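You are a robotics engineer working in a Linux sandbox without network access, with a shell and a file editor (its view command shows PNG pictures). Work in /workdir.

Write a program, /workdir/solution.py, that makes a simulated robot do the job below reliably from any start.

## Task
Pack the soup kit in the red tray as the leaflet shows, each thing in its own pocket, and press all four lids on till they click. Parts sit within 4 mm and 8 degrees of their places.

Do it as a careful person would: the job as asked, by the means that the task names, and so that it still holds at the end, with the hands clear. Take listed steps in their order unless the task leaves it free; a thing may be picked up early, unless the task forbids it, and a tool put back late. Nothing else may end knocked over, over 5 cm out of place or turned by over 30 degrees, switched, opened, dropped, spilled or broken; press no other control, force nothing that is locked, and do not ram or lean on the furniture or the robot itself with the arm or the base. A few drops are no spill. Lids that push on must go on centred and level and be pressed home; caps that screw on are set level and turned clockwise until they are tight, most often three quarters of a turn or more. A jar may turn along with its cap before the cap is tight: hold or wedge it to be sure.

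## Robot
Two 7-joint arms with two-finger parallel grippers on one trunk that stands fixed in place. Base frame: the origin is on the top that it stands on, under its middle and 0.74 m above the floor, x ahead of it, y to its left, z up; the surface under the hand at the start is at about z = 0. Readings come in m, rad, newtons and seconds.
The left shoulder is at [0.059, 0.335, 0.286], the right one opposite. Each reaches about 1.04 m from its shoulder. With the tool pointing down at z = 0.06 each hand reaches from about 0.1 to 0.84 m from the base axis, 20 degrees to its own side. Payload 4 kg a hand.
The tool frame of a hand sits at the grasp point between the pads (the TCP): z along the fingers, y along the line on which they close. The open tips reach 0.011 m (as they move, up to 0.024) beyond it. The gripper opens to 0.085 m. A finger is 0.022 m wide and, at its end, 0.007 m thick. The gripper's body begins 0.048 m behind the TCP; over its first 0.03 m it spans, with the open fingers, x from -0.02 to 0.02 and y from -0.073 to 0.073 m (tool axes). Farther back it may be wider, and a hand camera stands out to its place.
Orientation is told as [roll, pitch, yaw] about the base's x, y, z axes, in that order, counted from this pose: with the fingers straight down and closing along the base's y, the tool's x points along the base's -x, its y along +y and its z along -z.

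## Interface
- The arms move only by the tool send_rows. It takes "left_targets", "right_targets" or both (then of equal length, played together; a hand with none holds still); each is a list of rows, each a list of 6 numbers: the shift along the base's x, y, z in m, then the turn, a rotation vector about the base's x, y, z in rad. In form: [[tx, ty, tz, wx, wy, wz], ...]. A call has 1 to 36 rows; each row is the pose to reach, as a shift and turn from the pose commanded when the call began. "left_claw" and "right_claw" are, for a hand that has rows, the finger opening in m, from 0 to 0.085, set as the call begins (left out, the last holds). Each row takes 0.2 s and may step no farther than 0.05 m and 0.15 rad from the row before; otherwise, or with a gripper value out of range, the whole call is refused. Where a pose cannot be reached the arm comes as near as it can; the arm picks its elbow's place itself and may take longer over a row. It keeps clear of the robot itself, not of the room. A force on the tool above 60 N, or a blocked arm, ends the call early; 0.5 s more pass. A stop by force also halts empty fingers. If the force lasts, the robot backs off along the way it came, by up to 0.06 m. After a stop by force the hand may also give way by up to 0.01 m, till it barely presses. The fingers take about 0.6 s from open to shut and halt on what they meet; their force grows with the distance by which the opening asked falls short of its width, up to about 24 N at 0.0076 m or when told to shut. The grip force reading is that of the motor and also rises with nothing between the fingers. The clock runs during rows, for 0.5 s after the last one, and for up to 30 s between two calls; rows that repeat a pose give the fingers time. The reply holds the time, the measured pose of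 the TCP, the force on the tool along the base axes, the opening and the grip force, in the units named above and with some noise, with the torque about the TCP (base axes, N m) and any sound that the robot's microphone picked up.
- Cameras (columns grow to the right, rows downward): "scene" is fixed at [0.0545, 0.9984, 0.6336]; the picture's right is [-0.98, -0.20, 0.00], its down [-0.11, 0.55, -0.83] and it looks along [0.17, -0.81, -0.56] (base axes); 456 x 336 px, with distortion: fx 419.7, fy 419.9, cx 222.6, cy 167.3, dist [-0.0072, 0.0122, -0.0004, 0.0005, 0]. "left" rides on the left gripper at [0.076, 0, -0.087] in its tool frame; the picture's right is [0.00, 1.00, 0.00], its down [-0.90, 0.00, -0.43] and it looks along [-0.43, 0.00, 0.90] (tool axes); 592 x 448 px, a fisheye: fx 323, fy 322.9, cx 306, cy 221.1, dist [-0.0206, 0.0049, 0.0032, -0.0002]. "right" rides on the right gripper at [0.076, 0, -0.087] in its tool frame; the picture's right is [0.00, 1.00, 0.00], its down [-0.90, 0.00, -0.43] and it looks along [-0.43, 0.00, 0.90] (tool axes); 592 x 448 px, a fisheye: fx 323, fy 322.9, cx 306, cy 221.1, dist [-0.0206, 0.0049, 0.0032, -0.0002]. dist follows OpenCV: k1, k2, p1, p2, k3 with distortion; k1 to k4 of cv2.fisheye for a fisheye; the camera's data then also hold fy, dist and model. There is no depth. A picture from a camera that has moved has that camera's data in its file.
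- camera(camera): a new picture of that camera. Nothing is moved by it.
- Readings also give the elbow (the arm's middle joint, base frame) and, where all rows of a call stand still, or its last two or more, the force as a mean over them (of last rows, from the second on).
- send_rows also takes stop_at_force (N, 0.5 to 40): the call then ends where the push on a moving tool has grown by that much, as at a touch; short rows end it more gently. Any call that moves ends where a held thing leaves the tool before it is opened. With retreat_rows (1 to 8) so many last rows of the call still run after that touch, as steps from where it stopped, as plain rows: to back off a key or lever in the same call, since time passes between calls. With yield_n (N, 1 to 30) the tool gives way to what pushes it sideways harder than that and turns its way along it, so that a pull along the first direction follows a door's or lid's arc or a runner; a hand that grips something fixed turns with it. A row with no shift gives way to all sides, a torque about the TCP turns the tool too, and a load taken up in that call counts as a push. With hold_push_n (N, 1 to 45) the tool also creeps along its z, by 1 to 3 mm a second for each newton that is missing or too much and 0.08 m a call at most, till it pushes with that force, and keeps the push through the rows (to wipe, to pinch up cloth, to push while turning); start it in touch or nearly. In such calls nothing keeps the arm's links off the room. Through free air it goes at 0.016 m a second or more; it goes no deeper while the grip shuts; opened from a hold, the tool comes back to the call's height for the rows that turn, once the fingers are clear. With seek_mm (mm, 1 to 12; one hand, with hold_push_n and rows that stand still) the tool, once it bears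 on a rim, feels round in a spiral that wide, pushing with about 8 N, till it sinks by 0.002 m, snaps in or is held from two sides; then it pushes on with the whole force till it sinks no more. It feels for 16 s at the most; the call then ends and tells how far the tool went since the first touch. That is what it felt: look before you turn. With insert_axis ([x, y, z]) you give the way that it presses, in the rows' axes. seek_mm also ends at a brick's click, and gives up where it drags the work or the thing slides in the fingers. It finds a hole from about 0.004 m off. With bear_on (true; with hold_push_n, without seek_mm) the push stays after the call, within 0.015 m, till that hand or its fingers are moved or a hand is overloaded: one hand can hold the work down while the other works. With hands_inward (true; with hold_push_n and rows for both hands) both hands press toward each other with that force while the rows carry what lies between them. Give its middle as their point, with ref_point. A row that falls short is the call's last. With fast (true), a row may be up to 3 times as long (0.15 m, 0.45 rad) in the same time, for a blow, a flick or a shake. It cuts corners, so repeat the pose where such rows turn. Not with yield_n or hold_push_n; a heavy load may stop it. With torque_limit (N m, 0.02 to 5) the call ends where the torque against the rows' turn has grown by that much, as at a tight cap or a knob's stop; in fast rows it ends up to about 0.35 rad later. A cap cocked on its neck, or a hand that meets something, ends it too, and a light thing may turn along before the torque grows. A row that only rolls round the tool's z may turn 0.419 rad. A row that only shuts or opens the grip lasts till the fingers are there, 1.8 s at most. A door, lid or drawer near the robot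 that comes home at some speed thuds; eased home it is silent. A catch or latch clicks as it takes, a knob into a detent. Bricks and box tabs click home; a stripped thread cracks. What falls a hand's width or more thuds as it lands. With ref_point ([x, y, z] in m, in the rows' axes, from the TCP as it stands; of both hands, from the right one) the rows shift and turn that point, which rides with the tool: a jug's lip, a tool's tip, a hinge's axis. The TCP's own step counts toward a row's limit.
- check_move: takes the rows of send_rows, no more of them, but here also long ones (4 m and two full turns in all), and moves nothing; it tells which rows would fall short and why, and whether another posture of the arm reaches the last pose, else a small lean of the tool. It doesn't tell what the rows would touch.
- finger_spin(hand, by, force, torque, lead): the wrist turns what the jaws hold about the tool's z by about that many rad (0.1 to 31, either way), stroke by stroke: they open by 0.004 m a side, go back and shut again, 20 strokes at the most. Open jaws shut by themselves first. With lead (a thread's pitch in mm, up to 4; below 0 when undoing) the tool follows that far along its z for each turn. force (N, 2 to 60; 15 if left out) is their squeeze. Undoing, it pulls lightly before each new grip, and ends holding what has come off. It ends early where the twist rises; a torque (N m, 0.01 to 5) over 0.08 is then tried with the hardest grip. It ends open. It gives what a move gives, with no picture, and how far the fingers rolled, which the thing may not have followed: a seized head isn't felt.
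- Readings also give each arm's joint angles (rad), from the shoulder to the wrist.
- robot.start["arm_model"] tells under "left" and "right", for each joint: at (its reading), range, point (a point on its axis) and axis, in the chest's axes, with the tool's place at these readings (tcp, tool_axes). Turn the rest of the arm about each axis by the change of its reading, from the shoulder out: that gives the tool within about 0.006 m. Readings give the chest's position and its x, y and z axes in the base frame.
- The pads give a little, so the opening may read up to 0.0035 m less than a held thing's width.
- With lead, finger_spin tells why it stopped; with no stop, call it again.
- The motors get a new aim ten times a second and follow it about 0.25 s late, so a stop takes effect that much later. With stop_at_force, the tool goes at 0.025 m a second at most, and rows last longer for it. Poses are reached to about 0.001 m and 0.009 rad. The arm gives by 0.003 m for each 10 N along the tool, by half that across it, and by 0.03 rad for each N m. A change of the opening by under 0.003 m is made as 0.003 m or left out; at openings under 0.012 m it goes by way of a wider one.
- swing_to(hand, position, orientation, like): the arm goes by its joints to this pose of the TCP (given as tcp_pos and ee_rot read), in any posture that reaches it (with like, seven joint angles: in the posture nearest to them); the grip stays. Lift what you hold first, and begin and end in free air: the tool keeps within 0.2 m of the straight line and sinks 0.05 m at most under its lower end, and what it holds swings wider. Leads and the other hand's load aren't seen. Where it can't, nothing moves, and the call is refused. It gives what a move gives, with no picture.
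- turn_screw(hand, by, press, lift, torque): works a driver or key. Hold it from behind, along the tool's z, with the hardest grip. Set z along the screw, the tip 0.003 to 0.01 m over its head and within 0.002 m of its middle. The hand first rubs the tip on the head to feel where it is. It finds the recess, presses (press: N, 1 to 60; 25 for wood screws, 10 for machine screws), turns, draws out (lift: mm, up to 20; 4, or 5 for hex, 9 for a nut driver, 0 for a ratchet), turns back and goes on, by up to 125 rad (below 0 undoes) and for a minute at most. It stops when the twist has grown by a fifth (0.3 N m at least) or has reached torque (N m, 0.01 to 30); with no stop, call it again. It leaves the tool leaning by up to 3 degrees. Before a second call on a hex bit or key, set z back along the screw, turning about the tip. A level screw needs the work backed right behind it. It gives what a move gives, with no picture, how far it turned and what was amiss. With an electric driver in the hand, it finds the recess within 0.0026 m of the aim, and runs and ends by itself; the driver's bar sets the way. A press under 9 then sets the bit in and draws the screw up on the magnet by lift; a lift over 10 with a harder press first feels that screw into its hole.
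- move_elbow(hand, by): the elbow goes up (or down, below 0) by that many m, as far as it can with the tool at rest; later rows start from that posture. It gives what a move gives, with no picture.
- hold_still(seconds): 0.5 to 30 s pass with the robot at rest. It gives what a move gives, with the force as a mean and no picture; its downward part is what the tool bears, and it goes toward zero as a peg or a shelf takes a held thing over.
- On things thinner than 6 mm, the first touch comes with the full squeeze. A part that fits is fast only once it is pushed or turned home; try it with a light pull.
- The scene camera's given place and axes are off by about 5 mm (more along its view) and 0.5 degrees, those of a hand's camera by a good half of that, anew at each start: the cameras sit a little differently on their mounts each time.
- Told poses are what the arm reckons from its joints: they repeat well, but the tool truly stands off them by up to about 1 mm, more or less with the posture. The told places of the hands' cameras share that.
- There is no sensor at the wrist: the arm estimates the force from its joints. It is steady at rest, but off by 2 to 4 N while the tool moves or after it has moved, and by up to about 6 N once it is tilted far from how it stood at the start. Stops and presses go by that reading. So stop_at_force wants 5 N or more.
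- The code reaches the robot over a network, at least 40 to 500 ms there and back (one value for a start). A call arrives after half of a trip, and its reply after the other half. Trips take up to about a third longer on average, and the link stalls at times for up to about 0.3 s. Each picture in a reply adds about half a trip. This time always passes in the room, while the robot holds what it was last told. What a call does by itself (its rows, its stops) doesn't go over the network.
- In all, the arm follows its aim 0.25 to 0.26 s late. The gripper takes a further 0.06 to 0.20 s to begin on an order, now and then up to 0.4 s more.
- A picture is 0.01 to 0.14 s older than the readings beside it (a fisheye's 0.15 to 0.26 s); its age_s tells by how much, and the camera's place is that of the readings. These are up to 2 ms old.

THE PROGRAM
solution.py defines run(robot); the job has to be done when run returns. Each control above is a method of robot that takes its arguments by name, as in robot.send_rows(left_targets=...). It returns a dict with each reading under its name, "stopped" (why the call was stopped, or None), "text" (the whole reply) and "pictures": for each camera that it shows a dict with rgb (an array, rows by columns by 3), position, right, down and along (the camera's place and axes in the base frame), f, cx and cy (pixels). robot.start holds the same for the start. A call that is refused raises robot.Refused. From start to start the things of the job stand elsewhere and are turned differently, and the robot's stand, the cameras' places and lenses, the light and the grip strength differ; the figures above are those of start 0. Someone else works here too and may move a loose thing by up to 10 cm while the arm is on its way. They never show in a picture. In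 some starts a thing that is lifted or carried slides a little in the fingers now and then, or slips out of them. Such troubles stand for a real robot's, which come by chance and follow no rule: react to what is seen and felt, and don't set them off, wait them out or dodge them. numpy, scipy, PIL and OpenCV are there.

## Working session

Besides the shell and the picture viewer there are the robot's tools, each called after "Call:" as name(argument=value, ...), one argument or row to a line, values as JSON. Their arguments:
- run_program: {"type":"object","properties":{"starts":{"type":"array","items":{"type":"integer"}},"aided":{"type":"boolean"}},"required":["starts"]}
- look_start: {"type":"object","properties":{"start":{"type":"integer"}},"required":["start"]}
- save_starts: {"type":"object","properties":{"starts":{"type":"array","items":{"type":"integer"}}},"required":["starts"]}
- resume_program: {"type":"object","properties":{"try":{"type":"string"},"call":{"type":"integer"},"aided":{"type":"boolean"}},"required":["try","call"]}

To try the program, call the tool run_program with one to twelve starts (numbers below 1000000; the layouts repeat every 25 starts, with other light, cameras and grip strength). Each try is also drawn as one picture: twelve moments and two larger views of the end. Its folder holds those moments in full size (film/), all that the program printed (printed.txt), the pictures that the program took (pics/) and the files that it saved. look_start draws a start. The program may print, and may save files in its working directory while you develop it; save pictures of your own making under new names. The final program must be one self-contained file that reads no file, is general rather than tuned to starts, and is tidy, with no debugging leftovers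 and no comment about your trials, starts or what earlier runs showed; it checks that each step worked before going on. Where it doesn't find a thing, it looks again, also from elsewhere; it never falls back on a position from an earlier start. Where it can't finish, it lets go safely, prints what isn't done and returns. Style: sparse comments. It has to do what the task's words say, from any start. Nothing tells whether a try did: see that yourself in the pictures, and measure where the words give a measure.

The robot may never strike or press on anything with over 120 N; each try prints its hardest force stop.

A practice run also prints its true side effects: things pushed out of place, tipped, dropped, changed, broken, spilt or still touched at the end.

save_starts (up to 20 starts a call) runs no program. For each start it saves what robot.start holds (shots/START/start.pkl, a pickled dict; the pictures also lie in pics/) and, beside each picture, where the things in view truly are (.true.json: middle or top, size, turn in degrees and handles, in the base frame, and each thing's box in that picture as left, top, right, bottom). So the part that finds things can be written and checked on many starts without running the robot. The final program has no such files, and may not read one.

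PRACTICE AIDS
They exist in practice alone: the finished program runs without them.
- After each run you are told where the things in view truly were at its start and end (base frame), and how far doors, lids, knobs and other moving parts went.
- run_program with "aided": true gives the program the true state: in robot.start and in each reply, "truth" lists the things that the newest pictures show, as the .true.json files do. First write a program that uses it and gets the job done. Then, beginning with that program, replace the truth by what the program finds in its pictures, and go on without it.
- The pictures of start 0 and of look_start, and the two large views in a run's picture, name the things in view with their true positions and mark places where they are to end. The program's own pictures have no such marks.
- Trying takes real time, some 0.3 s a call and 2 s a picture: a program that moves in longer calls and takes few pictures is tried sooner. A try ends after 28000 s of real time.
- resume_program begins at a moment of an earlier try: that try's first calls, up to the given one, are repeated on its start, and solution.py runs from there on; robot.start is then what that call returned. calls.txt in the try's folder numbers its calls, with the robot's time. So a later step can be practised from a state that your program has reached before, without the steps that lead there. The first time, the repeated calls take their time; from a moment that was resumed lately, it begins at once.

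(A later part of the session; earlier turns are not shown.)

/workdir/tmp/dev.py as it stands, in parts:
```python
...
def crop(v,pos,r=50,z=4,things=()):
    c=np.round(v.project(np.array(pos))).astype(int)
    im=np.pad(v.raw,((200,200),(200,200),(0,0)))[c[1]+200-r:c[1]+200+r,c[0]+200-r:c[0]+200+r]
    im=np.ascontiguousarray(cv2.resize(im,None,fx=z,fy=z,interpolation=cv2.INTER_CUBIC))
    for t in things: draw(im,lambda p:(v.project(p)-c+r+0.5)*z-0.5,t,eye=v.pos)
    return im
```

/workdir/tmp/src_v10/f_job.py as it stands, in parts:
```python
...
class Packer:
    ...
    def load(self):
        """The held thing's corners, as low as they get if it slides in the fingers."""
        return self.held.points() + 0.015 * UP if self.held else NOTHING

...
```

```bash
cd /workdir && sed -n 900,1260p solution.py
```

```text
            others.append(self.judge(posed(pitched(PI) @ best.axes), views, (3, 3, 0, 0, 0, spin)))
        return max([best] + [replace(thing, score=thing.score - 0.02 - 0.08 * (thing.tilt > 3)) for thing in others], key=by_score)

    def detect(self, views, grid, kinds, lumps=(), misses=()):
        """The things that the views show in the grid, at most as many as are listed in kinds."""
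        spots = []
        for spot in np.vstack([self.spots(views, grid, height, [(kind, 0) for kind in pair])[0]
                               for height, pair in ((0.024, (DUMPLING, BLUE_POT)), (0.011, (LIME, POT_LID)))]):
            if all(length(spot[:2] - other[:2]) > 0.006 for other, _ in spots):
                spots.append((spot, self.best_views(views, spot)))
        lumps = [(spot, self.best_views(views, spot)) for spot in lumps]
        found, kinds = [], list(kinds)

        def free(pos, gap=0.007):
            return all(distance_to(thing, pos) > gap for thing in found + self.things())

        # A filling can pass for a white ball and any round thing for a lid, so these come last.
        first = [kind for kind in dict.fromkeys(kinds) if kind not in (WHITE_BALL, POT_LID)]
        for group, thorough in product((first, [WHITE_BALL], [POT_LID]), (False, True)):
            group = [kind for kind in group if kind in kinds]
            guesses = [self.identify(kind, spot, near, thorough) for spot, near in spots if near and free(spot) for kind in group]
            guesses += [self.rummage(kind, spot, near) for spot, near in lumps if near and thorough for kind in group]
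            for thing in guesses:
                thing.score -= 0.1 * min(2, sum(miss.kind is thing.kind and length(miss.pos - thing.pos) < 0.02 for miss in misses))
            for thing in sorted(guesses, key=by_score, reverse=True):
                if thing.kind in kinds and thing.score > (0.25 if thorough else 0.5) and free(thing.pos, min(thing.kind.half) / 2):
                    kinds.remove(thing.kind)
                    found.append(thing)
        return found

    def note_strays(self, view, pos):
        """Looks round a place for things that someone has put there since the survey."""
        self.strays = []
        kinds = [thing.kind for thing in self.loose if thing.kind not in SEAT_HEIGHT]
        found = self.detect([view], Grid(pos[:2] - 0.08, pos[:2] + 0.08, 0.002), kinds)
        self.strays = [thing for thing in found if thing.score > 0.4]


def by_score(thing):
    return thing.score


# ---------------------------------------------------------------- planning

CARRY = 0.062
SPINS = np.arange(24) * PI / 12


@dataclass(eq=False)
class Grasp:
    """How a thing is held: its middle in the tool frame, and the tool's axes in its own frame."""
    hand: Hand
    kind: Kind
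    offset: np.ndarray
    axes: np.ndarray

    def tool(self, pos, frame):
        axes = frame @ self.axes
        return pos - axes @ self.offset, axes

    def points(self):
        """Corners of the held thing in the tool frame."""
        if self.kind is HANDLE:
            return self.offset + (box_points(-COVER_HALF, COVER_HALF, 0.06) - 0.016 * UP) @ self.axes
        return self.offset + self.kind.corners @ self.axes


def angle_between(a, b):
    return np.arccos(np.clip((np.einsum("...ij,...ij", a, b) - 1) / 2, -1, 1))


def slant(axes):
    return np.arccos(np.clip(-axes[..., 2, 2], -1, 1))


def held_width(kind):
    return kind.width - 0.0025 * kind.soft


def spread(kind, tight):
    return kind.width + (0.012 if not tight or kind is HANDLE else 0.004 if kind.form == "round" and not kind.soft else 0.003)


def alike(thing):
    """All the frames of a thing that can't be told from its own."""
    kind = thing.kind
    if kind.form != "box":
        return yawed(np.arctan2(thing.axes[1, 2], thing.axes[0, 2]) * (thing.tilt > 0.01)) @ pitched(thing.tilt) @ yawed(SPINS)
    frames = thing.axes @ yawed(SPINS[::12 if kind is HANDLE else 6])
    return np.vstack([frames, frames @ pitched(PI)]) if kind is TOFU else frames


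def pose_cost(world, hand, pos, axes, finger_points, without=None):
    """Zero for an easy pose, more as the joints or the room get tight, infinite if it can't be taken."""
    tips = pos + finger_points @ axes.T
    if world.height_of(tips) < 0.001:
        return np.inf
    slack = hand.slack(pos, axes)
    gap = world.room_round(tips, without)
    inside = world.in_tray(tips[tips[:, 2].argmin()]) > 0
    if slack < 0.04 or gap < (0.0003 if inside else -0.003):
        return np.inf
    body = pos + BODY @ axes.T
    room = min(world.height_of(body), world.room_round(body), world.to_fixtures(np.vstack([tips[::3], body])).min())
    if room < 0.004:
        return np.inf
    wanted = 0.003 if inside else 0.006
    return 6 * max(0.2 - slack, 0) + 800 * max(wanted - gap, 0) + 1500 * max(0.001 - gap, 0) + 150 * max(0.025 - room, 0)


def cheapest(options, rate, bound=np.inf):
    """The (cost, option) with the least sum of its own first entry and its rating, or (inf, None)."""
    best = np.inf, None
    for option in sorted(options, key=lambda option: option[0]):
        if option[0] >= min(best[0], bound):
            break
        cost = option[0] + rate(*option[1:])
        if cost < min(best[0], bound):
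            best = cost, option[1:]
    return best


def seat_options(world, index):
    """(cost, middle, frame) of the ways to hold a thing as it is let go in its pocket."""
    seat = world.seats[index]
    kind = seat.kind
    if kind.form == "ball":
        inward = unit(np.sign(np.r_[world.tray[:2] - seat.pos[:2], 0]))
        # Where the fingers find no room beside it, a ball is let go just over its pocket.
        return [(600 * shift + 200 * rise, seat.pos + shift * inward + rise * UP, frame)
                for rise in (0, 0.026) for shift in (0, 0.001, 0.002) for frame in yawed(SPINS)]
    frames = [frame for frame in alike(seat) if frame[2, 2] > 0]
    options = [(0, seat.pos, frame) for frame in frames]
    if kind is TOFU:  # rolled away from a wall, the outer finger clears it
        for roll in (0.24, -0.24, 0.32, -0.32):
            for frame in frames @ turn([roll, 0, 0]):
                rise = kind.half[0] * np.sin(abs(roll))
                options.append((4 * abs(roll), seat.pos + kind.half[2] * (frame[:, 2] - UP) + rise * UP, frame))
    return options


def spare_options(world, hands, thing):
    """Ways to set a thing down on the mat: upright, or else on its side if that is as far as one grasp can turn it."""
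    kind, spots = thing.kind, thing.kind in FOOTED and viewing_spots(world, hands, thing) or world.free_spots(thing)
    tilts = [0] + [sign * tilt for tilt in kind.rests if tilt < thing.tilt + 0.4 for sign in (1, -1)]
    return [(0.5 * rank + 12 * abs(tilt), np.r_[spot[:2], world.rest(kind, spot, frame)], frame)
            for rank, spot in enumerate(spots) for tilt in tilts for frame in yawed(SPINS) @ pitched(tilt)]


def plan_put(world, grasp, options, like, without=None, bound=np.inf):
    """(cost, (TCP, axes)) of the best way to let go, lifted as far as the fingertips need."""
    kind = grasp.kind
    points = fingers(held_width(kind), spread(kind, True))
    lowest = 0.0 if kind in SEAT_HEIGHT else 0.001
    poses = []
    for cost, middle, frame in options:
        pos, axes = grasp.tool(middle, frame)
        floor = POCKET_TOP if world.in_tray(middle) > 0 else MAT_TOP
        lift = max(lowest, floor + 0.0012 - pos[2] - np.min(points @ axes[2]))
        if kind is POT_LID:  # a stretched arm is less exact
            cost += 15 * max(length((pos - grasp.hand.shoulder)[:2]) - 0.55, 0)
        if lift < 0.006:
            cost += 200 * (lift - lowest) + 3 * slant(axes) ** 2 + 0.25 * angle_between(axes, like)
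            poses.append((cost, pos + lift * UP, axes))
    return cheapest(poses, lambda pos, axes: pose_cost(world, grasp.hand, pos, axes, points, without), bound)


def plan_transfer(world, hands, thing, options, pitches, failed):
    """The grasp, and the TCP and axes for the pick, of the best way to take a thing to one of the options."""
    kind, frames = thing.kind, alike(thing)
    points = fingers(held_width(kind), spread(kind, world.in_tray(thing.pos) > 0))
    styles = [(2 * rank + 0.7 * k + 0.04 * side ** 2 * (1 + 2 * kind.soft) + 0.001 * abs(pitch), hand, depth, side, pitch)
              for rank, hand in zip((0, 0.25), hands) for k, depth in enumerate(kind.depths)
              for side in (0, 3, -3, 6, -6) for pitch in pitches]
    best = np.inf, None, None
    for prior, hand, depth, side, pitch in sorted(styles, key=lambda style: style[0]):
        offset = np.array([side / 1000, 0, tip_reach(held_width(kind)) - depth / 1000])
        grasp = Grasp(hand, kind, offset, tool_axes(0, np.radians(pitch)))
        places, turns = grasp.tool(thing.pos, frames)
        costs = prior + 5 * slant(turns) ** 2 + 3 * abs(turns[:, 2, 1]) + 0.25 * angle_between(turns, hand.axes)
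        costs += sum(1.5 * (angle_between(turns, axes) < 0.4) for who, axes in failed if who is hand)
        picks = [pick for pick in zip(costs, places, turns) if slant(pick[2]) < 0.96]
        cost, pick = cheapest(picks, lambda pos, axes: pose_cost(world, hand, pos, axes, points, thing), best[0])
        if pick:
            cost += plan_put(world, grasp, options, pick[1], thing, best[0] - cost)[0]
            if cost < best[0]:
                best = cost, grasp, pick
    return best[1:]


def plan_look(world, hand, target, toward, like, load):
    """A pose whose camera sees the target from near the given direction, with the tool turned like the given one."""
    points = np.vstack([fingers(float(hand.opening)), load])
    yaws = yawed(heading(like @ DOWN_TOOL) + SPINS)
    options = []
    for pitch in (0,) if len(load) else (0, 0.3, -0.3, 0.6, -0.6):
        for axes in yaws @ tool_axes(0, pitch):
            bottom = np.min(np.vstack([points, BODY]) @ axes[2]) - CAMERA_AT @ axes[2]
            for off in (0, 0.2, 0.42):
                back = axes @ [np.sin(off), 0, -np.cos(off)]
                for more in (0, 0.05):
                    distance = max(0.17, (CARRY - bottom - target[2]) / back[2]) + more
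                    cost = 6 * length(back - toward) + abs(pitch) + 0.8 * angle_between(axes, like) + 20 * more
                    options.append((cost, target + distance * back - axes @ CAMERA_AT, axes))
    pose = cheapest(options, lambda pos, axes: pose_cost(world, hand, pos, axes, points))[1]
    if pose is None:
        raise Trouble("no place to look from")
    return pose


def plan_orbit(world, hand, ball, pos):
    """Poses in the wrist's order that show a ball at pos from all round; none unless it lies free on the mat there."""
    poses = [(pos + axes @ [0.028, 0, -0.005], axes) for axes in tool_axes(SPINS)]
    poses = [pose for pose in poses if pose_cost(world, hand, *pose, fingers(0.085), ball) < 4]
    free = len(poses) >= 21 and (world.ground(pos + ring(8) * 0.025) == MAT_TOP).all()
    return sorted(poses, key=lambda pose: hand.posture(*pose)[6]) if free else []


def viewing_spots(world, hands, ball):
    return [spot for spot in world.free_spots(ball) if any(plan_orbit(world, hand, ball, spot) for hand in hands)]


def plan_route(world, hand, pos, axes, load):
    """Poses that lead up, across and down: straight, or turning in the free lane down the table's middle."""
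    points = np.vstack([fingers(float(hand.opening))[::4], load])

    def ways_out(pos, axes):
        top = np.r_[pos[:2], max(pos[2], CARRY - np.min(np.vstack([points, BODY]) @ axes[2]))]
        lane = np.r_[np.clip(pos[0], 0.33, 0.40), top[1:]]
        home = np.r_[lane[0], hand.side * max(hand.side * pos[1], -0.18), top[2]]
        return [[(p, axes) for p in way] for way in ([top], [top, lane], [top, home])]

    def rate(route):
        legs = [hand.way(a, b, 0.04, 0.3) for a, b in zip(route, route[1:])]
        costs = [min(pose_cost(world, hand, *pose, points), 50) for leg in legs for pose in zip(*leg)]
        return max(costs[:-1], default=0)

    routes = [out + back[::-1] for out in ways_out(hand.pos, hand.axes) for back in ways_out(pos, axes)]
    options = [(0.1 * len(route) + 2 * length(np.diff([p for p, _ in route], axis=0)).sum(), route) for route in routes]
    return cheapest(options, rate)[1][0] + [(pos, axes)]


# ---------------------------------------------------------------- the job

# Camera place, quarter turns and pitch of the pictures that cover the table.
SURVEY = {"right": [((0.40, -0.20), 3), ((0.24, -0.12), 3), ((0.24, 0.14), 3), ((0.36, 0.22), 1), ((0.22, 0.06), 1),
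                    ((0.25, -0.18), 1), ((0.32, -0.36), 1)],
          "left": [((0.36, 0.28), 3), ((0.33, 0.50), 3), ((0.46, 0.50), 1), ((0.33, 0.42), 1)]}
PARKED = {"left": (np.array([0.33, 0.54, 0.30]), tool_axes(-PI / 2, 0.1)), "right": (np.array([0.40, -0.40, 0.30]), tool_axes(PI))}
NOTHING = np.zeros((0, 3))
LIMIT = 12


class Packer:
    def __init__(self, robot):
        self.robot = robot
        self.left, self.right = Hand(robot, "left"), Hand(robot, "right")
        self.hand = self.left
        self.world, self.held, self.packed = None, None, set()
        self.taken, self.failed, self.misses, self.circled = None, [], [], []

    # moving

    def hands(self):
        return [self.hand, self.left if self.hand is self.right else self.right]

    def load(self):
        """The held thing's corners, as low as they get if it slides in the fingers."""
        return self.held.points() + 0.015 * UP if self.held else NOTHING

    def travel(self, pos, axes, hand=None):
        hand = hand or self.hand
        for stop in plan_route(self.world, hand, pos, axes, self.load() if hand is self.hand else NOTHING):
            if length(stop[0] - hand.pos) > 0.002 or angle_between(stop[1], hand.axes) > 0.02:
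                hand.move(*stop, step=0.02 if self.held else 0.035)
                hand.raise_elbow()
        if length(pos - hand.pos) > 0.003:
            hand.move(pos, axes)
        if length(pos - hand.pos) > 0.006:
            raise Trouble("the arm falls short of its aim")

    def use(self, hand):
        if hand is not self.hand:
            self.travel(*PARKED[self.hand.name])
            self.hand = hand

    def above(self, pos, axes, along=UP):
        """The pose drawn back till hand and load clear the tray's rim."""
        points = np.vstack([fingers(float(self.hand.opening)), self.load()])
        return pos + along * max(CARRY - pos[2] - np.min(points @ axes[2]), 0.025) / along[2]

    # looking

    def look_at(self, target, toward=UP, like=None):
        like = self.hand.axes if like is None else like
        self.travel(*plan_look(self.world, self.hand, target, toward, like, self.load()))
        return self.hand.look(self.world.tray)

    def overview(self, hand, shift):
        views = []
        for xy, quarters in SURVEY[hand.name]:
            axes = tool_axes(-quarters * PI / 2, 0.25)
            hand.swing(np.r_[xy, 0.32] + shift - axes @ CAMERA_AT, axes)
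            views.append(hand.look())
        return views

    def calibrate(self, hand, tray):
        """Finds how the camera sits on the hand from pictures of the tray all round."""
        views = []
        for k in range(4):
            axes = tool_axes(-PI / 2 * (k + (hand is self.left)))
            for back, side, z in ((0.06, 0.0, 0.19), (0.12, 0.08 * (-1) ** k, 0.30)):
                pos = np.r_[min(tray[0], 0.39), tray[1], z] + axes @ ([back, side, 0] - CAMERA_AT)
                hand.swing(pos, axes)
                views.append(hand.look())
        if not hand.mount.any() and fit_tray(views, tray, calibrate=True) is None:
            raise Trouble("the tray was lost from sight")
        return views

    def survey(self, shift):
        """Looks over the whole table with both hands and finds everything afresh."""
        if self.world:
            self.travel(*PARKED[self.hand.name])
        for hand in (self.left, self.right):
            hand.grip(0.085)
        self.left.swing(*PARKED["left"])
        views, tray = [self.left.look()], None
        for hand in (self.right, self.left):
            self.hand = hand
            if hand is self.right:
                views += self.overview(hand, shift)
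                tray = find_tray(views)
                if tray is None and self.world:
                    tray = self.world.tray
                if tray is None:
                    raise Trouble("the tray is not in sight")
            if hand is self.right or not hand.mount.any():
                views += self.calibrate(hand, tray)
            if hand is self.left:
                views += self.overview(hand, shift)
            else:
                hand.swing(*PARKED[hand.name])
        for view in views:
            view.mount(view.hand.mount)
        tray = fit_tray(views[1:], tray)
        if tray is None:
            raise Trouble("the tray is not in sight")
        for view in views:
            view.tray = tray
        world = World(views, tray, self.packed)
        world.loose = world.find_handle(views, AREA)
        kinds = [POCKETS[index][0] for index in self.missing()[:-1]]
        world.loose += world.detect(views, AREA, kinds, world.lumps(views), self.misses)
        self.world = world
        for index, thing in product(self.missing()[:-1], world.loose):
            seat = world.seats[index]
            in_place = length(thing.pos - seat.pos) < 0.003 and angle_between(alike(thing), seat.axes).min() < 0.135
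            if thing.kind is seat.kind and thing.kind is not POT_LID and in_place:
                world.loose.remove(thing)
                self.packed.add(index)
```

```bash
cd /workdir && sed -n 1260,1610p solution.py
```

```text
    def missing(self):
        return [index for index in range(len(POCKETS)) if index not in self.packed]

    def track_tray(self, views):
        tray = fit_tray(views, self.world.tray)
        if tray is None:
            raise Trouble("the tray has moved")
        self.world.set_tray(tray)

    def locate(self, thing, like):
        """Measures a loose thing from straight above, and from the sides if it may not lie flat."""
        world = self.world
        views = [self.look_at(thing.pos, like=like)]
        if thing.kind is HANDLE:
            found = world.judge(thing, views, (3, 3, 0, 0, 0, 3))
        else:
            uneven = thing.tilt > 0.1 or np.ptp(world.ground(thing.pos + ring(12) * 0.028)) > 0.005
            at_tray = world.in_tray(thing.pos) > -0.03
            if uneven and thing.kind.form != "ball" or at_tray:
                out = thing.axes[:, 2]
                sides = ring(4 if thing.tilt > 0.8 else 2) @ yawed(np.arctan2(out[1], out[0])).T
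                views += [self.look_at(thing.pos, unit(UP + 0.75 * side)) for side in sides]
            found = world.identify(thing.kind, thing.pos, views)
            if at_tray:
                found = max(found, world.rummage(thing.kind, thing.pos, views), key=by_score)
        if found.score < (0.15 if thing.kind.patches else 0.25):
            raise Trouble(f"the {thing.kind.name} is not where it was")
        thing.pos, thing.axes, thing.score = found.pos, found.axes, found.score
        world.note_strays(views[0], thing.pos)

    def confirm(self, thing):
        view = self.hand.look(self.world.tray)
        seen = fit(thing, [view], (2, 2, 0, 0, 0, 0))
        if seen.score < 0.15 or length(seen.pos - thing.pos) > 0.005:
            raise Trouble(f"the {thing.kind.name} has moved")
        return view

    def check_stance(self, ball):
        """Finds how a ball lies, and tells whether that could be seen."""
        world, hand, views = self.world, self.hand, []
        self.circled.append(ball.kind)
        orbit = plan_orbit(world, hand, ball, ball.pos)
        if not orbit:
            return False
        hand.grip(0.085)
        self.approach(ball, *orbit[0])
        for pos, axes in plan_orbit(world, hand, ball, ball.pos):  # afresh, as the approach may have shown strays
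            (hand.move if angle_between(axes, hand.axes) < 0.3 else self.travel)(pos, axes)
            views.append(self.confirm(ball))
        hand.move(self.above(hand.pos, hand.axes), step=0.008)
        if views:
            ball.axes = stance(ball, views)
        return bool(views)

    def inspect(self, index):
        world = self.world
        inward = unit(np.r_[world.tray[:2] - world.seats[index].pos[:2], 0])
        views = [self.look_at(world.seats[index].pos, toward) for toward in (UP, unit(UP + 0.45 * inward))]
        self.track_tray(views)
        self.check_pocket(index, views, 0.003)

    def inspect_all(self):
        """Checks all the food once more before the tray is shut."""
        world, views = self.world, []
        indices = sorted(self.packed)[6:]
        for pos in (world.seats[index].pos for index in indices):
            if all(unit(view.pos - pos)[2] < 0.93 for view in world.best_views(views, pos)):
                views.append(self.look_at(pos))
        self.track_tray(views)
        for index in indices:
            self.check_pocket(index, world.best_views(views, world.seats[index].pos, 3), 0.004)

    def check_pocket(self, index, views, tolerance):
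        """Counts the pocket as packed, or a thing that sits badly in it as loose again."""
        world, seat = self.world, self.world.seats[index]
        kind = seat.kind
        lean, spin = 5 * (kind.form != "ball"), 3 * (kind is TOFU)
        flat = fit(seat, views, (2, 2, 0, 0, 0, spin))
        free = fit(flat, views, (1.5, 1.5, 3, lean, lean, spin))
        off = length(flat.pos - seat.pos)
        self.packed.discard(index)
        if free.score - 0.6 * colour_miss(free, views) < 0.3:
            raise Trouble(f"the {kind.name} is not in its pocket")
        if free.score > flat.score + 0.1:
            world.loose.append(free)
        elif off > 0.005 or off > tolerance and plan_transfer(world, self.hands(), flat, seat_options(world, index), [0], [])[0]:
            world.loose.append(flat)
        else:
            self.packed.add(index)
        return flat

    def check_hold(self, view):
        hand, grasp = self.hand, self.held
        expected = Thing(grasp.kind, hand.pos + hand.axes @ grasp.offset, hand.axes @ grasp.axes.T)
        seen = fit(expected, [view], (0, 0, 3, 0, 0, 0))
        if seen.score < 0.28:
            raise Trouble(f"the {grasp.kind.name} is not where it was in the fingers")
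        if length(seen.pos - expected.pos) > 0.0042:
            grasp.offset = (seen.pos - hand.pos) @ hand.axes
            raise Trouble(f"the {grasp.kind.name} has slid in the fingers")

    # handling

    def plan(self, thing, index, hands, known=True):
        """A grasp that takes the thing to its pocket, or else one that stands it upright on the mat first."""
        world, kind = self.world, thing.kind
        if known and thing.tilt < 0.1 and not (kind is POT_LID and world.in_tray(thing.pos) > -0.02):
            grasp, pick = plan_transfer(world, hands, thing, seat_options(world, index), [0], self.failed)
            if grasp and pose_cost(world, grasp.hand, *pick, fingers(kind.width), thing) < 3:
                return grasp, pick, True
        leans = [12, 24, 34, 45] + ([56, 70, 90, 112, 135] if thing.tilt > 0.7 else [])
        pitches = [0] + [sign * lean for lean in leans for sign in (1, -1)]
        grasp, pick = plan_transfer(world, hands, thing, spare_options(world, self.hands(), thing), pitches, self.failed)
        return grasp, pick, False

    def drag(self, thing):
        """Draws a thing out of a corner of the tray, with the shut fingertips on its top."""
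        world, hand = self.world, self.hand
        inward = unit(np.r_[world.tray[:2] - thing.pos[:2], 0])
        pos = thing.pos + tip_reach(0.0) * UP
        options = [(angle_between(axes, hand.axes), axes) for axes in yawed(SPINS) @ DOWN_TOOL]
        best = cheapest(options, lambda axes: pose_cost(world, hand, pos + 0.004 * UP, axes, fingers(0.0), thing))[1]
        if best:
            hand.grip(0.0)
            self.travel(self.above(pos, best[0]), best[0])
            hand.lower(pos, best[0], 0.001)
            hand.move(hand.pos + 0.002 * UP)
            hand.move(hand.pos + 0.025 * inward, step=0.003, stop_at_force=8)
            hand.move(self.above(hand.pos, hand.axes), step=0.005)

    def close_on(self, kind):
        """Lids are gripped hard, to be pressed on; food is held as lightly as will do."""
        hand = self.hand
        if kind in SEAT_HEIGHT:
            hand.grip(0.0)
        elif kind.form == "round" and not kind.soft:
            hand.grip(kind.width - 0.006)
        else:
            hand.grip(kind.width + {DUMPLING: -0.0001, TOFU: 0.0005}.get(kind, 0.002))  # just short of a touch
            if hand.opening > kind.width + 0.004:
                raise Trouble(f"the {kind.name} lies askew in the fingers")
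            hand.clasp(0.4 if kind.soft else 1.5, kind.width - 0.006)
        if not -0.006 < hand.opening - kind.width < 0.004 or hand.pinch < 0.3:
            raise Trouble(f"the {kind.name} was missed")

    def approach(self, thing, pos, axes):
        """Lowers the open fingers round a thing, after a last look from just above it."""
        world, hand = self.world, self.hand
        hover = self.above(pos, axes, unit(UP - axes[2, 1] * axes[:, 1]))
        self.travel(hover, axes)
        hand.settle(hover, axes)
        world.note_strays(self.confirm(thing), thing.pos)
        tips = pos + fingers(float(hand.opening)) @ axes.T
        if any(distance_to(stray, tips).min() < 0 for stray in world.strays) or not hand.lower(pos, axes):
            raise Trouble(f"something is in the way at the {thing.kind.name}")
        hand.settle(pos, axes, 0.001)

    def pick(self, thing, grasp, pos, axes):
        world, hand, kind = self.world, self.hand, thing.kind
        hand.grip(spread(kind, world.in_tray(thing.pos) > 0))
        self.approach(thing, pos, axes)
        short = grasp.offset[2] - tip_reach(kind.width) + kind.depths[0] / 1000
        if kind is POT_LID and short > 0.003 and not hand.lower(pos - short * UP, axes, 0.001):
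            hand.move(hand.pos + 0.001 * UP, axes)  # among the pockets the fingers get no deeper
        self.close_on(kind)
        world.loose.remove(thing)
        self.held = replace(grasp, offset=(thing.pos - hand.pos) @ hand.axes * [1, 0, 1])
        hand.move(self.above(pos, axes), axes, step=0.008)

    def bring(self, options):
        """Carries the held thing over the best of the options and returns the pose for letting go."""
        pose = plan_put(self.world, self.held, options, self.hand.axes)[1]
        if pose is None:
            raise Trouble(f"there is no room to set the {self.held.kind.name} down")
        hover = self.above(*pose)
        self.travel(hover, pose[1])
        self.hand.settle(hover, pose[1])
        return pose

    def let_go(self):
        hand, kind = self.hand, self.held.kind
        self.held = None
        hand.grip(spread(kind, True))
        hand.move(self.above(hand.pos, hand.axes, unit(UP - hand.axes[2, 1] * hand.axes[:, 1])), step=0.005)

    def set_aside(self, thing):
        hand, grasp = self.hand, self.held
        if thing.kind is HANDLE:
            pos, axes = self.bring([(0, thing.pos, frame) for frame in alike(thing)])
        else:
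            pos, axes = self.bring(spare_options(self.world, self.hands(), thing))
        hand.lower(pos, axes)
        self.world.loose.append(replace(thing, pos=pos + axes @ grasp.offset, axes=axes @ grasp.axes.T))
        self.let_go()

    def aim(self, index):
        """Measures the held thing's place again, with the hand turned as it will be there."""
        world = self.world
        pose = plan_put(world, self.held, seat_options(world, index), self.hand.axes)[1]
        if pose is None:
            raise Trouble(f"there is no room for the {self.held.kind.name}")
        seat = world.seats[index]
        target = seat.pos if seat.kind is POT_LID else np.r_[(seat.pos[:2] + world.tray[:2]) / 2, 0.03]
        view = self.look_at(target, like=pose[1])
        self.check_hold(view)
        if seat.kind is POT_LID:
            pot = fit(world.seats[index - 3], [view], (2.5, 2.5, 0, 0, 0, 0))
            if pot.score < 0.3:
                raise Trouble("the pot has moved")
            world.set_tray(world.tray + (pot.pos - seat.pos) * [1, 1, 0])
        else:
            self.track_tray([view])
        return seat_options(world, index)

    def turn_over(self):
        """Passes a pot lid to the other hand, which takes it from the far side."""
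        giver, taker = self.hands()
        ready = {hand: (np.array([0.40, 0.30 * hand.side, 0.28]), tool_axes(yaw))
                 for hand, yaw in ((giver, -giver.side * PI / 2), (taker, PI))}
        level = {hand: turn([-hand.side * PI / 2, 0, 0]) @ axes for hand, (_, axes) in ready.items()}
        taker.grip(spread(POT_LID, False))
        for hand in ready:
            self.travel(*ready[hand], hand)
        giver.glide(ready[giver][0] * [1, 0, 1], level[giver])
        middle = giver.pos + giver.axes @ self.held.offset
        grasp = Grasp(taker, POT_LID, UP * self.held.offset[2], DOWN_TOOL)
        for back in (0.1, 0.02, 0, 0):
            taker.glide(middle - level[taker] @ (grasp.offset + back * UP), level[taker])
        taker.grip(0.0)
        giver.grip(spread(POT_LID, False))
        self.hand, self.held = taker, grasp
        giver.glide(giver.pos - 0.1 * giver.axes[:, 2], giver.axes)
        for hand in ready:
            hand.glide(*ready[hand])
        self.travel(*PARKED[giver.name], giver)

    def put_in(self, index):
        hand = self.hand
        pos, axes = self.bring(self.aim(index))
        entry = pos + 0.010 * UP
        if hand.lower(entry, axes):
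            hand.settle(entry, axes)
        hand.lower(pos, axes, 0.0015)
        if hand.pos[2] - pos[2] > 0.005:
            raise Trouble(f"the {self.held.kind.name} does not go into its pocket")
        self.let_go()
        self.inspect(index)

    def press_on(self, index):
        """Feels for the place where the lid sinks over the rim, and presses there till it clicks."""
        hand = self.hand
        hand.clicked, touches = False, []
        step = 0.0022 if self.held.kind is HANDLE else 0.0015
        ways = np.vstack([ring(3), 1.7 * ring(3) @ yawed(PI / 6), 2 * ring(3)])
        for k, way in enumerate(step * ways):  # feeling about can push the tray along, so aim afresh
            pos, axes = self.bring(self.aim(index))
            hand.lower(pos + UP * (max(touches, default=0.003) + 0.007), axes)
            for at in pos + np.outer([0, 1, -1] if k < 3 else [1, -1], axes @ way):
                entry = at + UP * (max(touches, default=0.003) + 0.007)
                hand.move(hand.pos * [1, 1, 0] + UP * entry[2], axes)
                hand.settle(entry, axes, 0.0004)
                hand.lower(at + 0.003 * UP, axes, 0.001)
                touches.append(hand.pos[2] - pos[2])
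                if touches[-1] < max(0.0048, max(touches) - 0.0025):
                    for push in np.arange(0.003, 0.0085, 0.001):
                        if hand.clicked or hand.force[2] > 28:
                            break
                        hand.move(np.r_[at[:2], hand.pos[2] - push], axes, step=0.002)
                if hand.clicked:
                    self.packed.add(index)
                    return self.let_go()
            hand.move(self.above(pos, axes), axes, step=0.008)
        if self.held.kind is POT_LID and min(touches) > 0.0048:  # it lies on the rim with its top
            self.turn_over()
        raise Trouble(f"the {self.held.kind.name} does not go on")

    def transfer(self, index):
        world, kind = self.world, POCKETS[index][0]
        if not world.of(kind):
            raise Trouble(f"no {kind.name} is in sight")
        thing = self.taken = min(world.of(kind), key=lambda thing: length(thing.pos[:2] - world.tray[:2]))
        self.misses.append(thing)
        hands = [hand for hand in self.hands() if kind in FOOTED and plan_orbit(world, hand, thing, thing.pos)]
        doubtful = kind in FOOTED and self.circled.count(kind) < 7 and (hands or viewing_spots(world, self.hands(), thing))
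        grasp, pick, direct = self.plan(thing, index, hands or self.hands())
        self.use(grasp.hand if grasp else self.left if thing.pos[1] > 0.1 else self.right)
        self.hand.grip(spread(kind, False))
        self.locate(thing, pick and pick[1])
        grasp, pick, direct = self.plan(thing, index, [self.hand], not doubtful or self.check_stance(thing))
        if grasp is None:
            if world.in_tray(thing.pos) > 0 and not kind.soft and kind is not HANDLE:
                self.drag(thing)
            raise Trouble(f"the {kind.name} is out of reach")
        self.failed.append((self.hand, pick[1]))
        self.pick(thing, grasp, *pick)
        self.misses.clear()
        if not direct:
            self.set_aside(thing)
        elif kind in SEAT_HEIGHT:
            self.press_on(index)
        else:
            self.put_in(index)
        self.failed.clear()

    def recover(self):
        """Sets down what is still held and draws the hand back."""
        hand = self.hand
        if self.held and hand.opening > self.held.kind.width - 0.008:
            try:
                self.set_aside(self.taken)
            except Trouble as trouble:
                print("Trouble:", trouble)
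        self.held = None
        if self.world:
            if hand.pos[2] < 0.085:
                hand.grip(min(hand.opening + 0.005, 0.085))
            hand.move(self.above(hand.pos, hand.axes), step=0.008)

    def work(self):
        known, troubles = False, 0
        mishaps = Trouble, ValueError, self.robot.Refused
        for _ in range(80):
            if not self.missing() or troubles > LIMIT:
                break
            try:
                if not known:
                    self.recover()
                    self.survey(0.03 * min(troubles, 1) * ring(5)[2 * troubles % 5] * [0.5, 1, 0])
                    known = True
                if len(self.missing()) == 1 and not self.world.covered():
                    self.inspect_all()
                self.transfer(self.missing()[0])
            except mishaps as trouble:
                print("Trouble:", trouble)
                known, troubles = False, troubles + 1
        try:
            self.recover()
            if self.world:
                self.travel(*PARKED[self.hand.name])
        except mishaps as trouble:
            print("Trouble:", trouble)


def run(robot):
    packer = Packer(robot)
    packer.work()
    missing = [POCKETS[index][0].name for index in packer.missing()]
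    print("Not done: " + ", ".join(missing) if missing else "The kit is packed and all four lids have clicked.")
```

```bash
cd /workdir && cat runs/071_start385/pics/1416_left.json; echo; cat > tmp/crop385.py <<'E'
import sys,json,glob,os,numpy as np,cv2
run=sys.argv[1]; P=np.array([float(a) for a in sys.argv[2:5]]); n0=int(sys.argv[5]); n1=int(sys.argv[6])
out=[]
for f in sorted(glob.glob(f'runs/{run}/pics/*.json'),key=lambda f:int(os.path.basename(f).split('_')[0])):
    n=int(os.path.basename(f).split('_')[0])
    if not n0<=n<=n1 or 'scene' in f: continue
    j=json.load(open(f))
    j=j.get('camera',j)
    pos=np.array(j['position']); A=np.array([j['right'],j['down'],j['along']])
    q=A@(P-pos); d=np.linalg.norm(q)
    if d>0.24: continue
    r=np.hypot(*q[:2]); a=np.arctan2(r,q[2])
    if a>0.7: continue
    uv=q[:2]/r*a*j['f']+[j['cx'],j['cy']]
    im=cv2.imread(f[:-5]+'.png')
    c=cv2.getRectSubPix(im,(120,120),tuple(uv)); c=cv2.resize(c,None,fx=2.5,fy=2.5,interpolation=cv2.INTER_CUBIC)
    cv2.putText(c,str(n),(3,16),0,0.6,(0,255,255),2)
    out.append(c); print(n,pos.round(3),round(d,3))
out=out[:20]
while len(out)%5: out.append(out[0]*0)
cv2.imwrite('tmp/crop.png',np.vstack([np.hstack(out[i:i+5]) for i in range(0,len(out),5)]))
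E
python3 tmp/crop385.py 071_start385 0.326 0.131 0.035 850 1500
```

```text
{"position": [0.3826, 0.1739, 0.2023], "right": [1.0, -0.0035, 0.0051], "down": [-0.0053, -0.9026, 0.4304], "along": [0.0031, -0.4304, -0.9026], "f": 323.0, "cx": 306.0, "cy": 221.1, "fy": 322.9, "dist": [-0.0206, 0.0049, 0.0032, -0.0002], "model": "fisheye", "age_s": 0.197}
851 [0.378 0.152 0.199] 0.173
865 [0.371 0.13  0.196] 0.167
869 [0.39  0.203 0.202] 0.193
1016 [0.4   0.138 0.193] 0.175
1387 [0.322 0.256 0.195] 0.203
1390 [0.324 0.173 0.196] 0.166
1393 [0.324 0.089 0.194] 0.165
1416 [0.383 0.174 0.202] 0.182
```

View /workdir/tmp/crop.png

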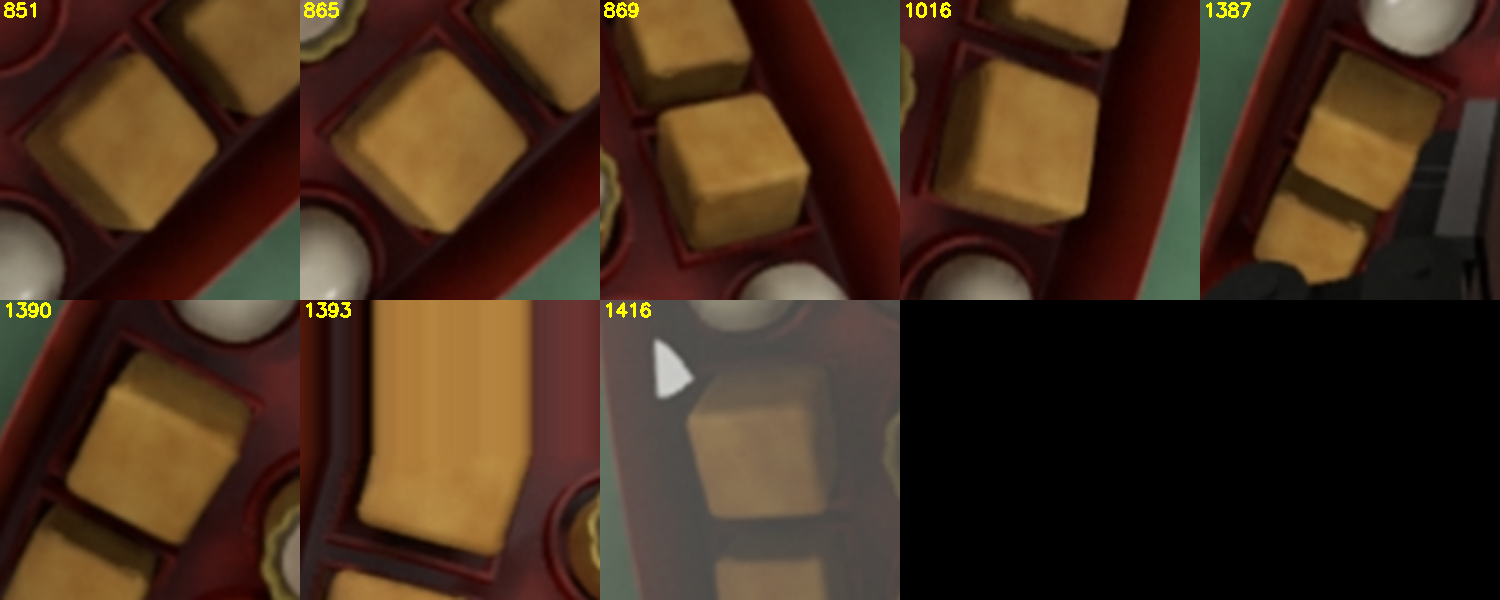

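```bash
cd /workdir && python3 tmp/crop385.py 071_start385 0.326 0.131 0.035 700 870 >tmp/o.txt; cp tmp/crop.png tmp/crop2.png; cat tmp/o.txt;  python3 tmp/crop385.py 071_start385 0.326 0.131 0.035 850 1500 >/dev/null; sed -n 780,870p runs/071_start385/calls.txt | tr '\n' ';'
```

```text
738 [0.353 0.132 0.205] 0.172
751 [0.324 0.089 0.194] 0.164
756 [0.362 0.154 0.202] 0.173
774 [0.353 0.152 0.203] 0.171
785 [0.324 0.132 0.195] 0.16
788 [0.362 0.169 0.193] 0.167
806 [0.378 0.131 0.199] 0.172
822 [0.371 0.089 0.196] 0.173
825 [0.385 0.139 0.193] 0.169
851 [0.378 0.152 0.199] 0.173
865 [0.371 0.13  0.196] 0.167
869 [0.39  0.203 0.202] 0.193
780 1560.2 s send_rows;781 1561.2 s send_rows;782 1561.5 s camera;783 1563.8 s send_rows;784 1566.7 s send_rows;785 1567.7 s send_rows;786 1568.0 s camera;787 1573.6 s send_rows;788 1575.6 s send_rows;789 1577.4 s send_rows;790 1578.4 s send_rows;791 1579.3 s send_rows;792 1582.1 s send_rows;793 1585.9 s send_rows;794 1586.9 s send_rows;795 1587.1 s camera;796 1589.3 s send_rows;797 1595.1 s send_rows;798 1596.9 s send_rows;799 1598.1 s send_rows;800 1599.2 s send_rows;801 1600.4 s send_rows;802 1601.8 s send_rows;803 1602.9 s send_rows;804 1605.3 s send_rows;805 1607.3 s send_rows;806 1609.8 s send_rows;807 1611.4 s send_rows;808 1612.4 s send_rows;809 1612.7 s camera;810 1616.9 s send_rows;811 1618.7 s move_elbow;812 1619.7 s send_rows;813 1620.0 s camera;814 1628.3 s send_rows;815 1632.0 s send_rows;816 1633.1 s move_elbow;817 1635.1 s send_rows;818 1640.2 s send_rows;819 1643.1 s send_rows;820 1644.0 s send_rows;821 1644.3 s camera;822 1647.2 s send_rows;823 1648.7 s send_rows;824 1649.9 s send_rows;825 1651.1 s send_rows;826 1652.2 s send_rows;827 1653.2 s send_rows;828 1653.5 s camera;829 1659.5 s send_rows;830 1661.6 s send_rows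;831 1663.6 s send_rows;832 1665.4 s send_rows;833 1666.4 s send_rows;834 1667.3 s send_rows;835 1670.3 s send_rows;836 1674.5 s send_rows;837 1675.7 s send_rows;838 1676.8 s send_rows;839 1678.0 s send_rows;840 1683.8 s send_rows;841 1686.6 s send_rows;842 1688.4 s send_rows;843 1691.3 s send_rows;844 1697.2 s send_rows;845 1698.3 s move_elbow;846 1700.2 s send_rows;847 1703.3 s send_rows;848 1705.0 s move_elbow;849 1706.0 s send_rows;850 1706.3 s camera;851 1708.9 s send_rows;852 1712.3 s send_rows;853 1713.9 s move_elbow;854 1714.9 s send_rows;855 1715.1 s camera;856 1720.9 s send_rows;857 1722.1 s send_rows;858 1723.1 s send_rows;859 1723.4 s camera;860 1725.2 s send_rows;861 1726.1 s send_rows;862 1726.5 s camera;863 1728.3 s send_rows;864 1729.2 s send_rows;865 1729.5 s camera;866 1731.3 s send_rows;867 1732.2 s send_rows;868 1732.5 s camera;869 1734.3 s send_rows;870 1735.2 s send_rows;
```

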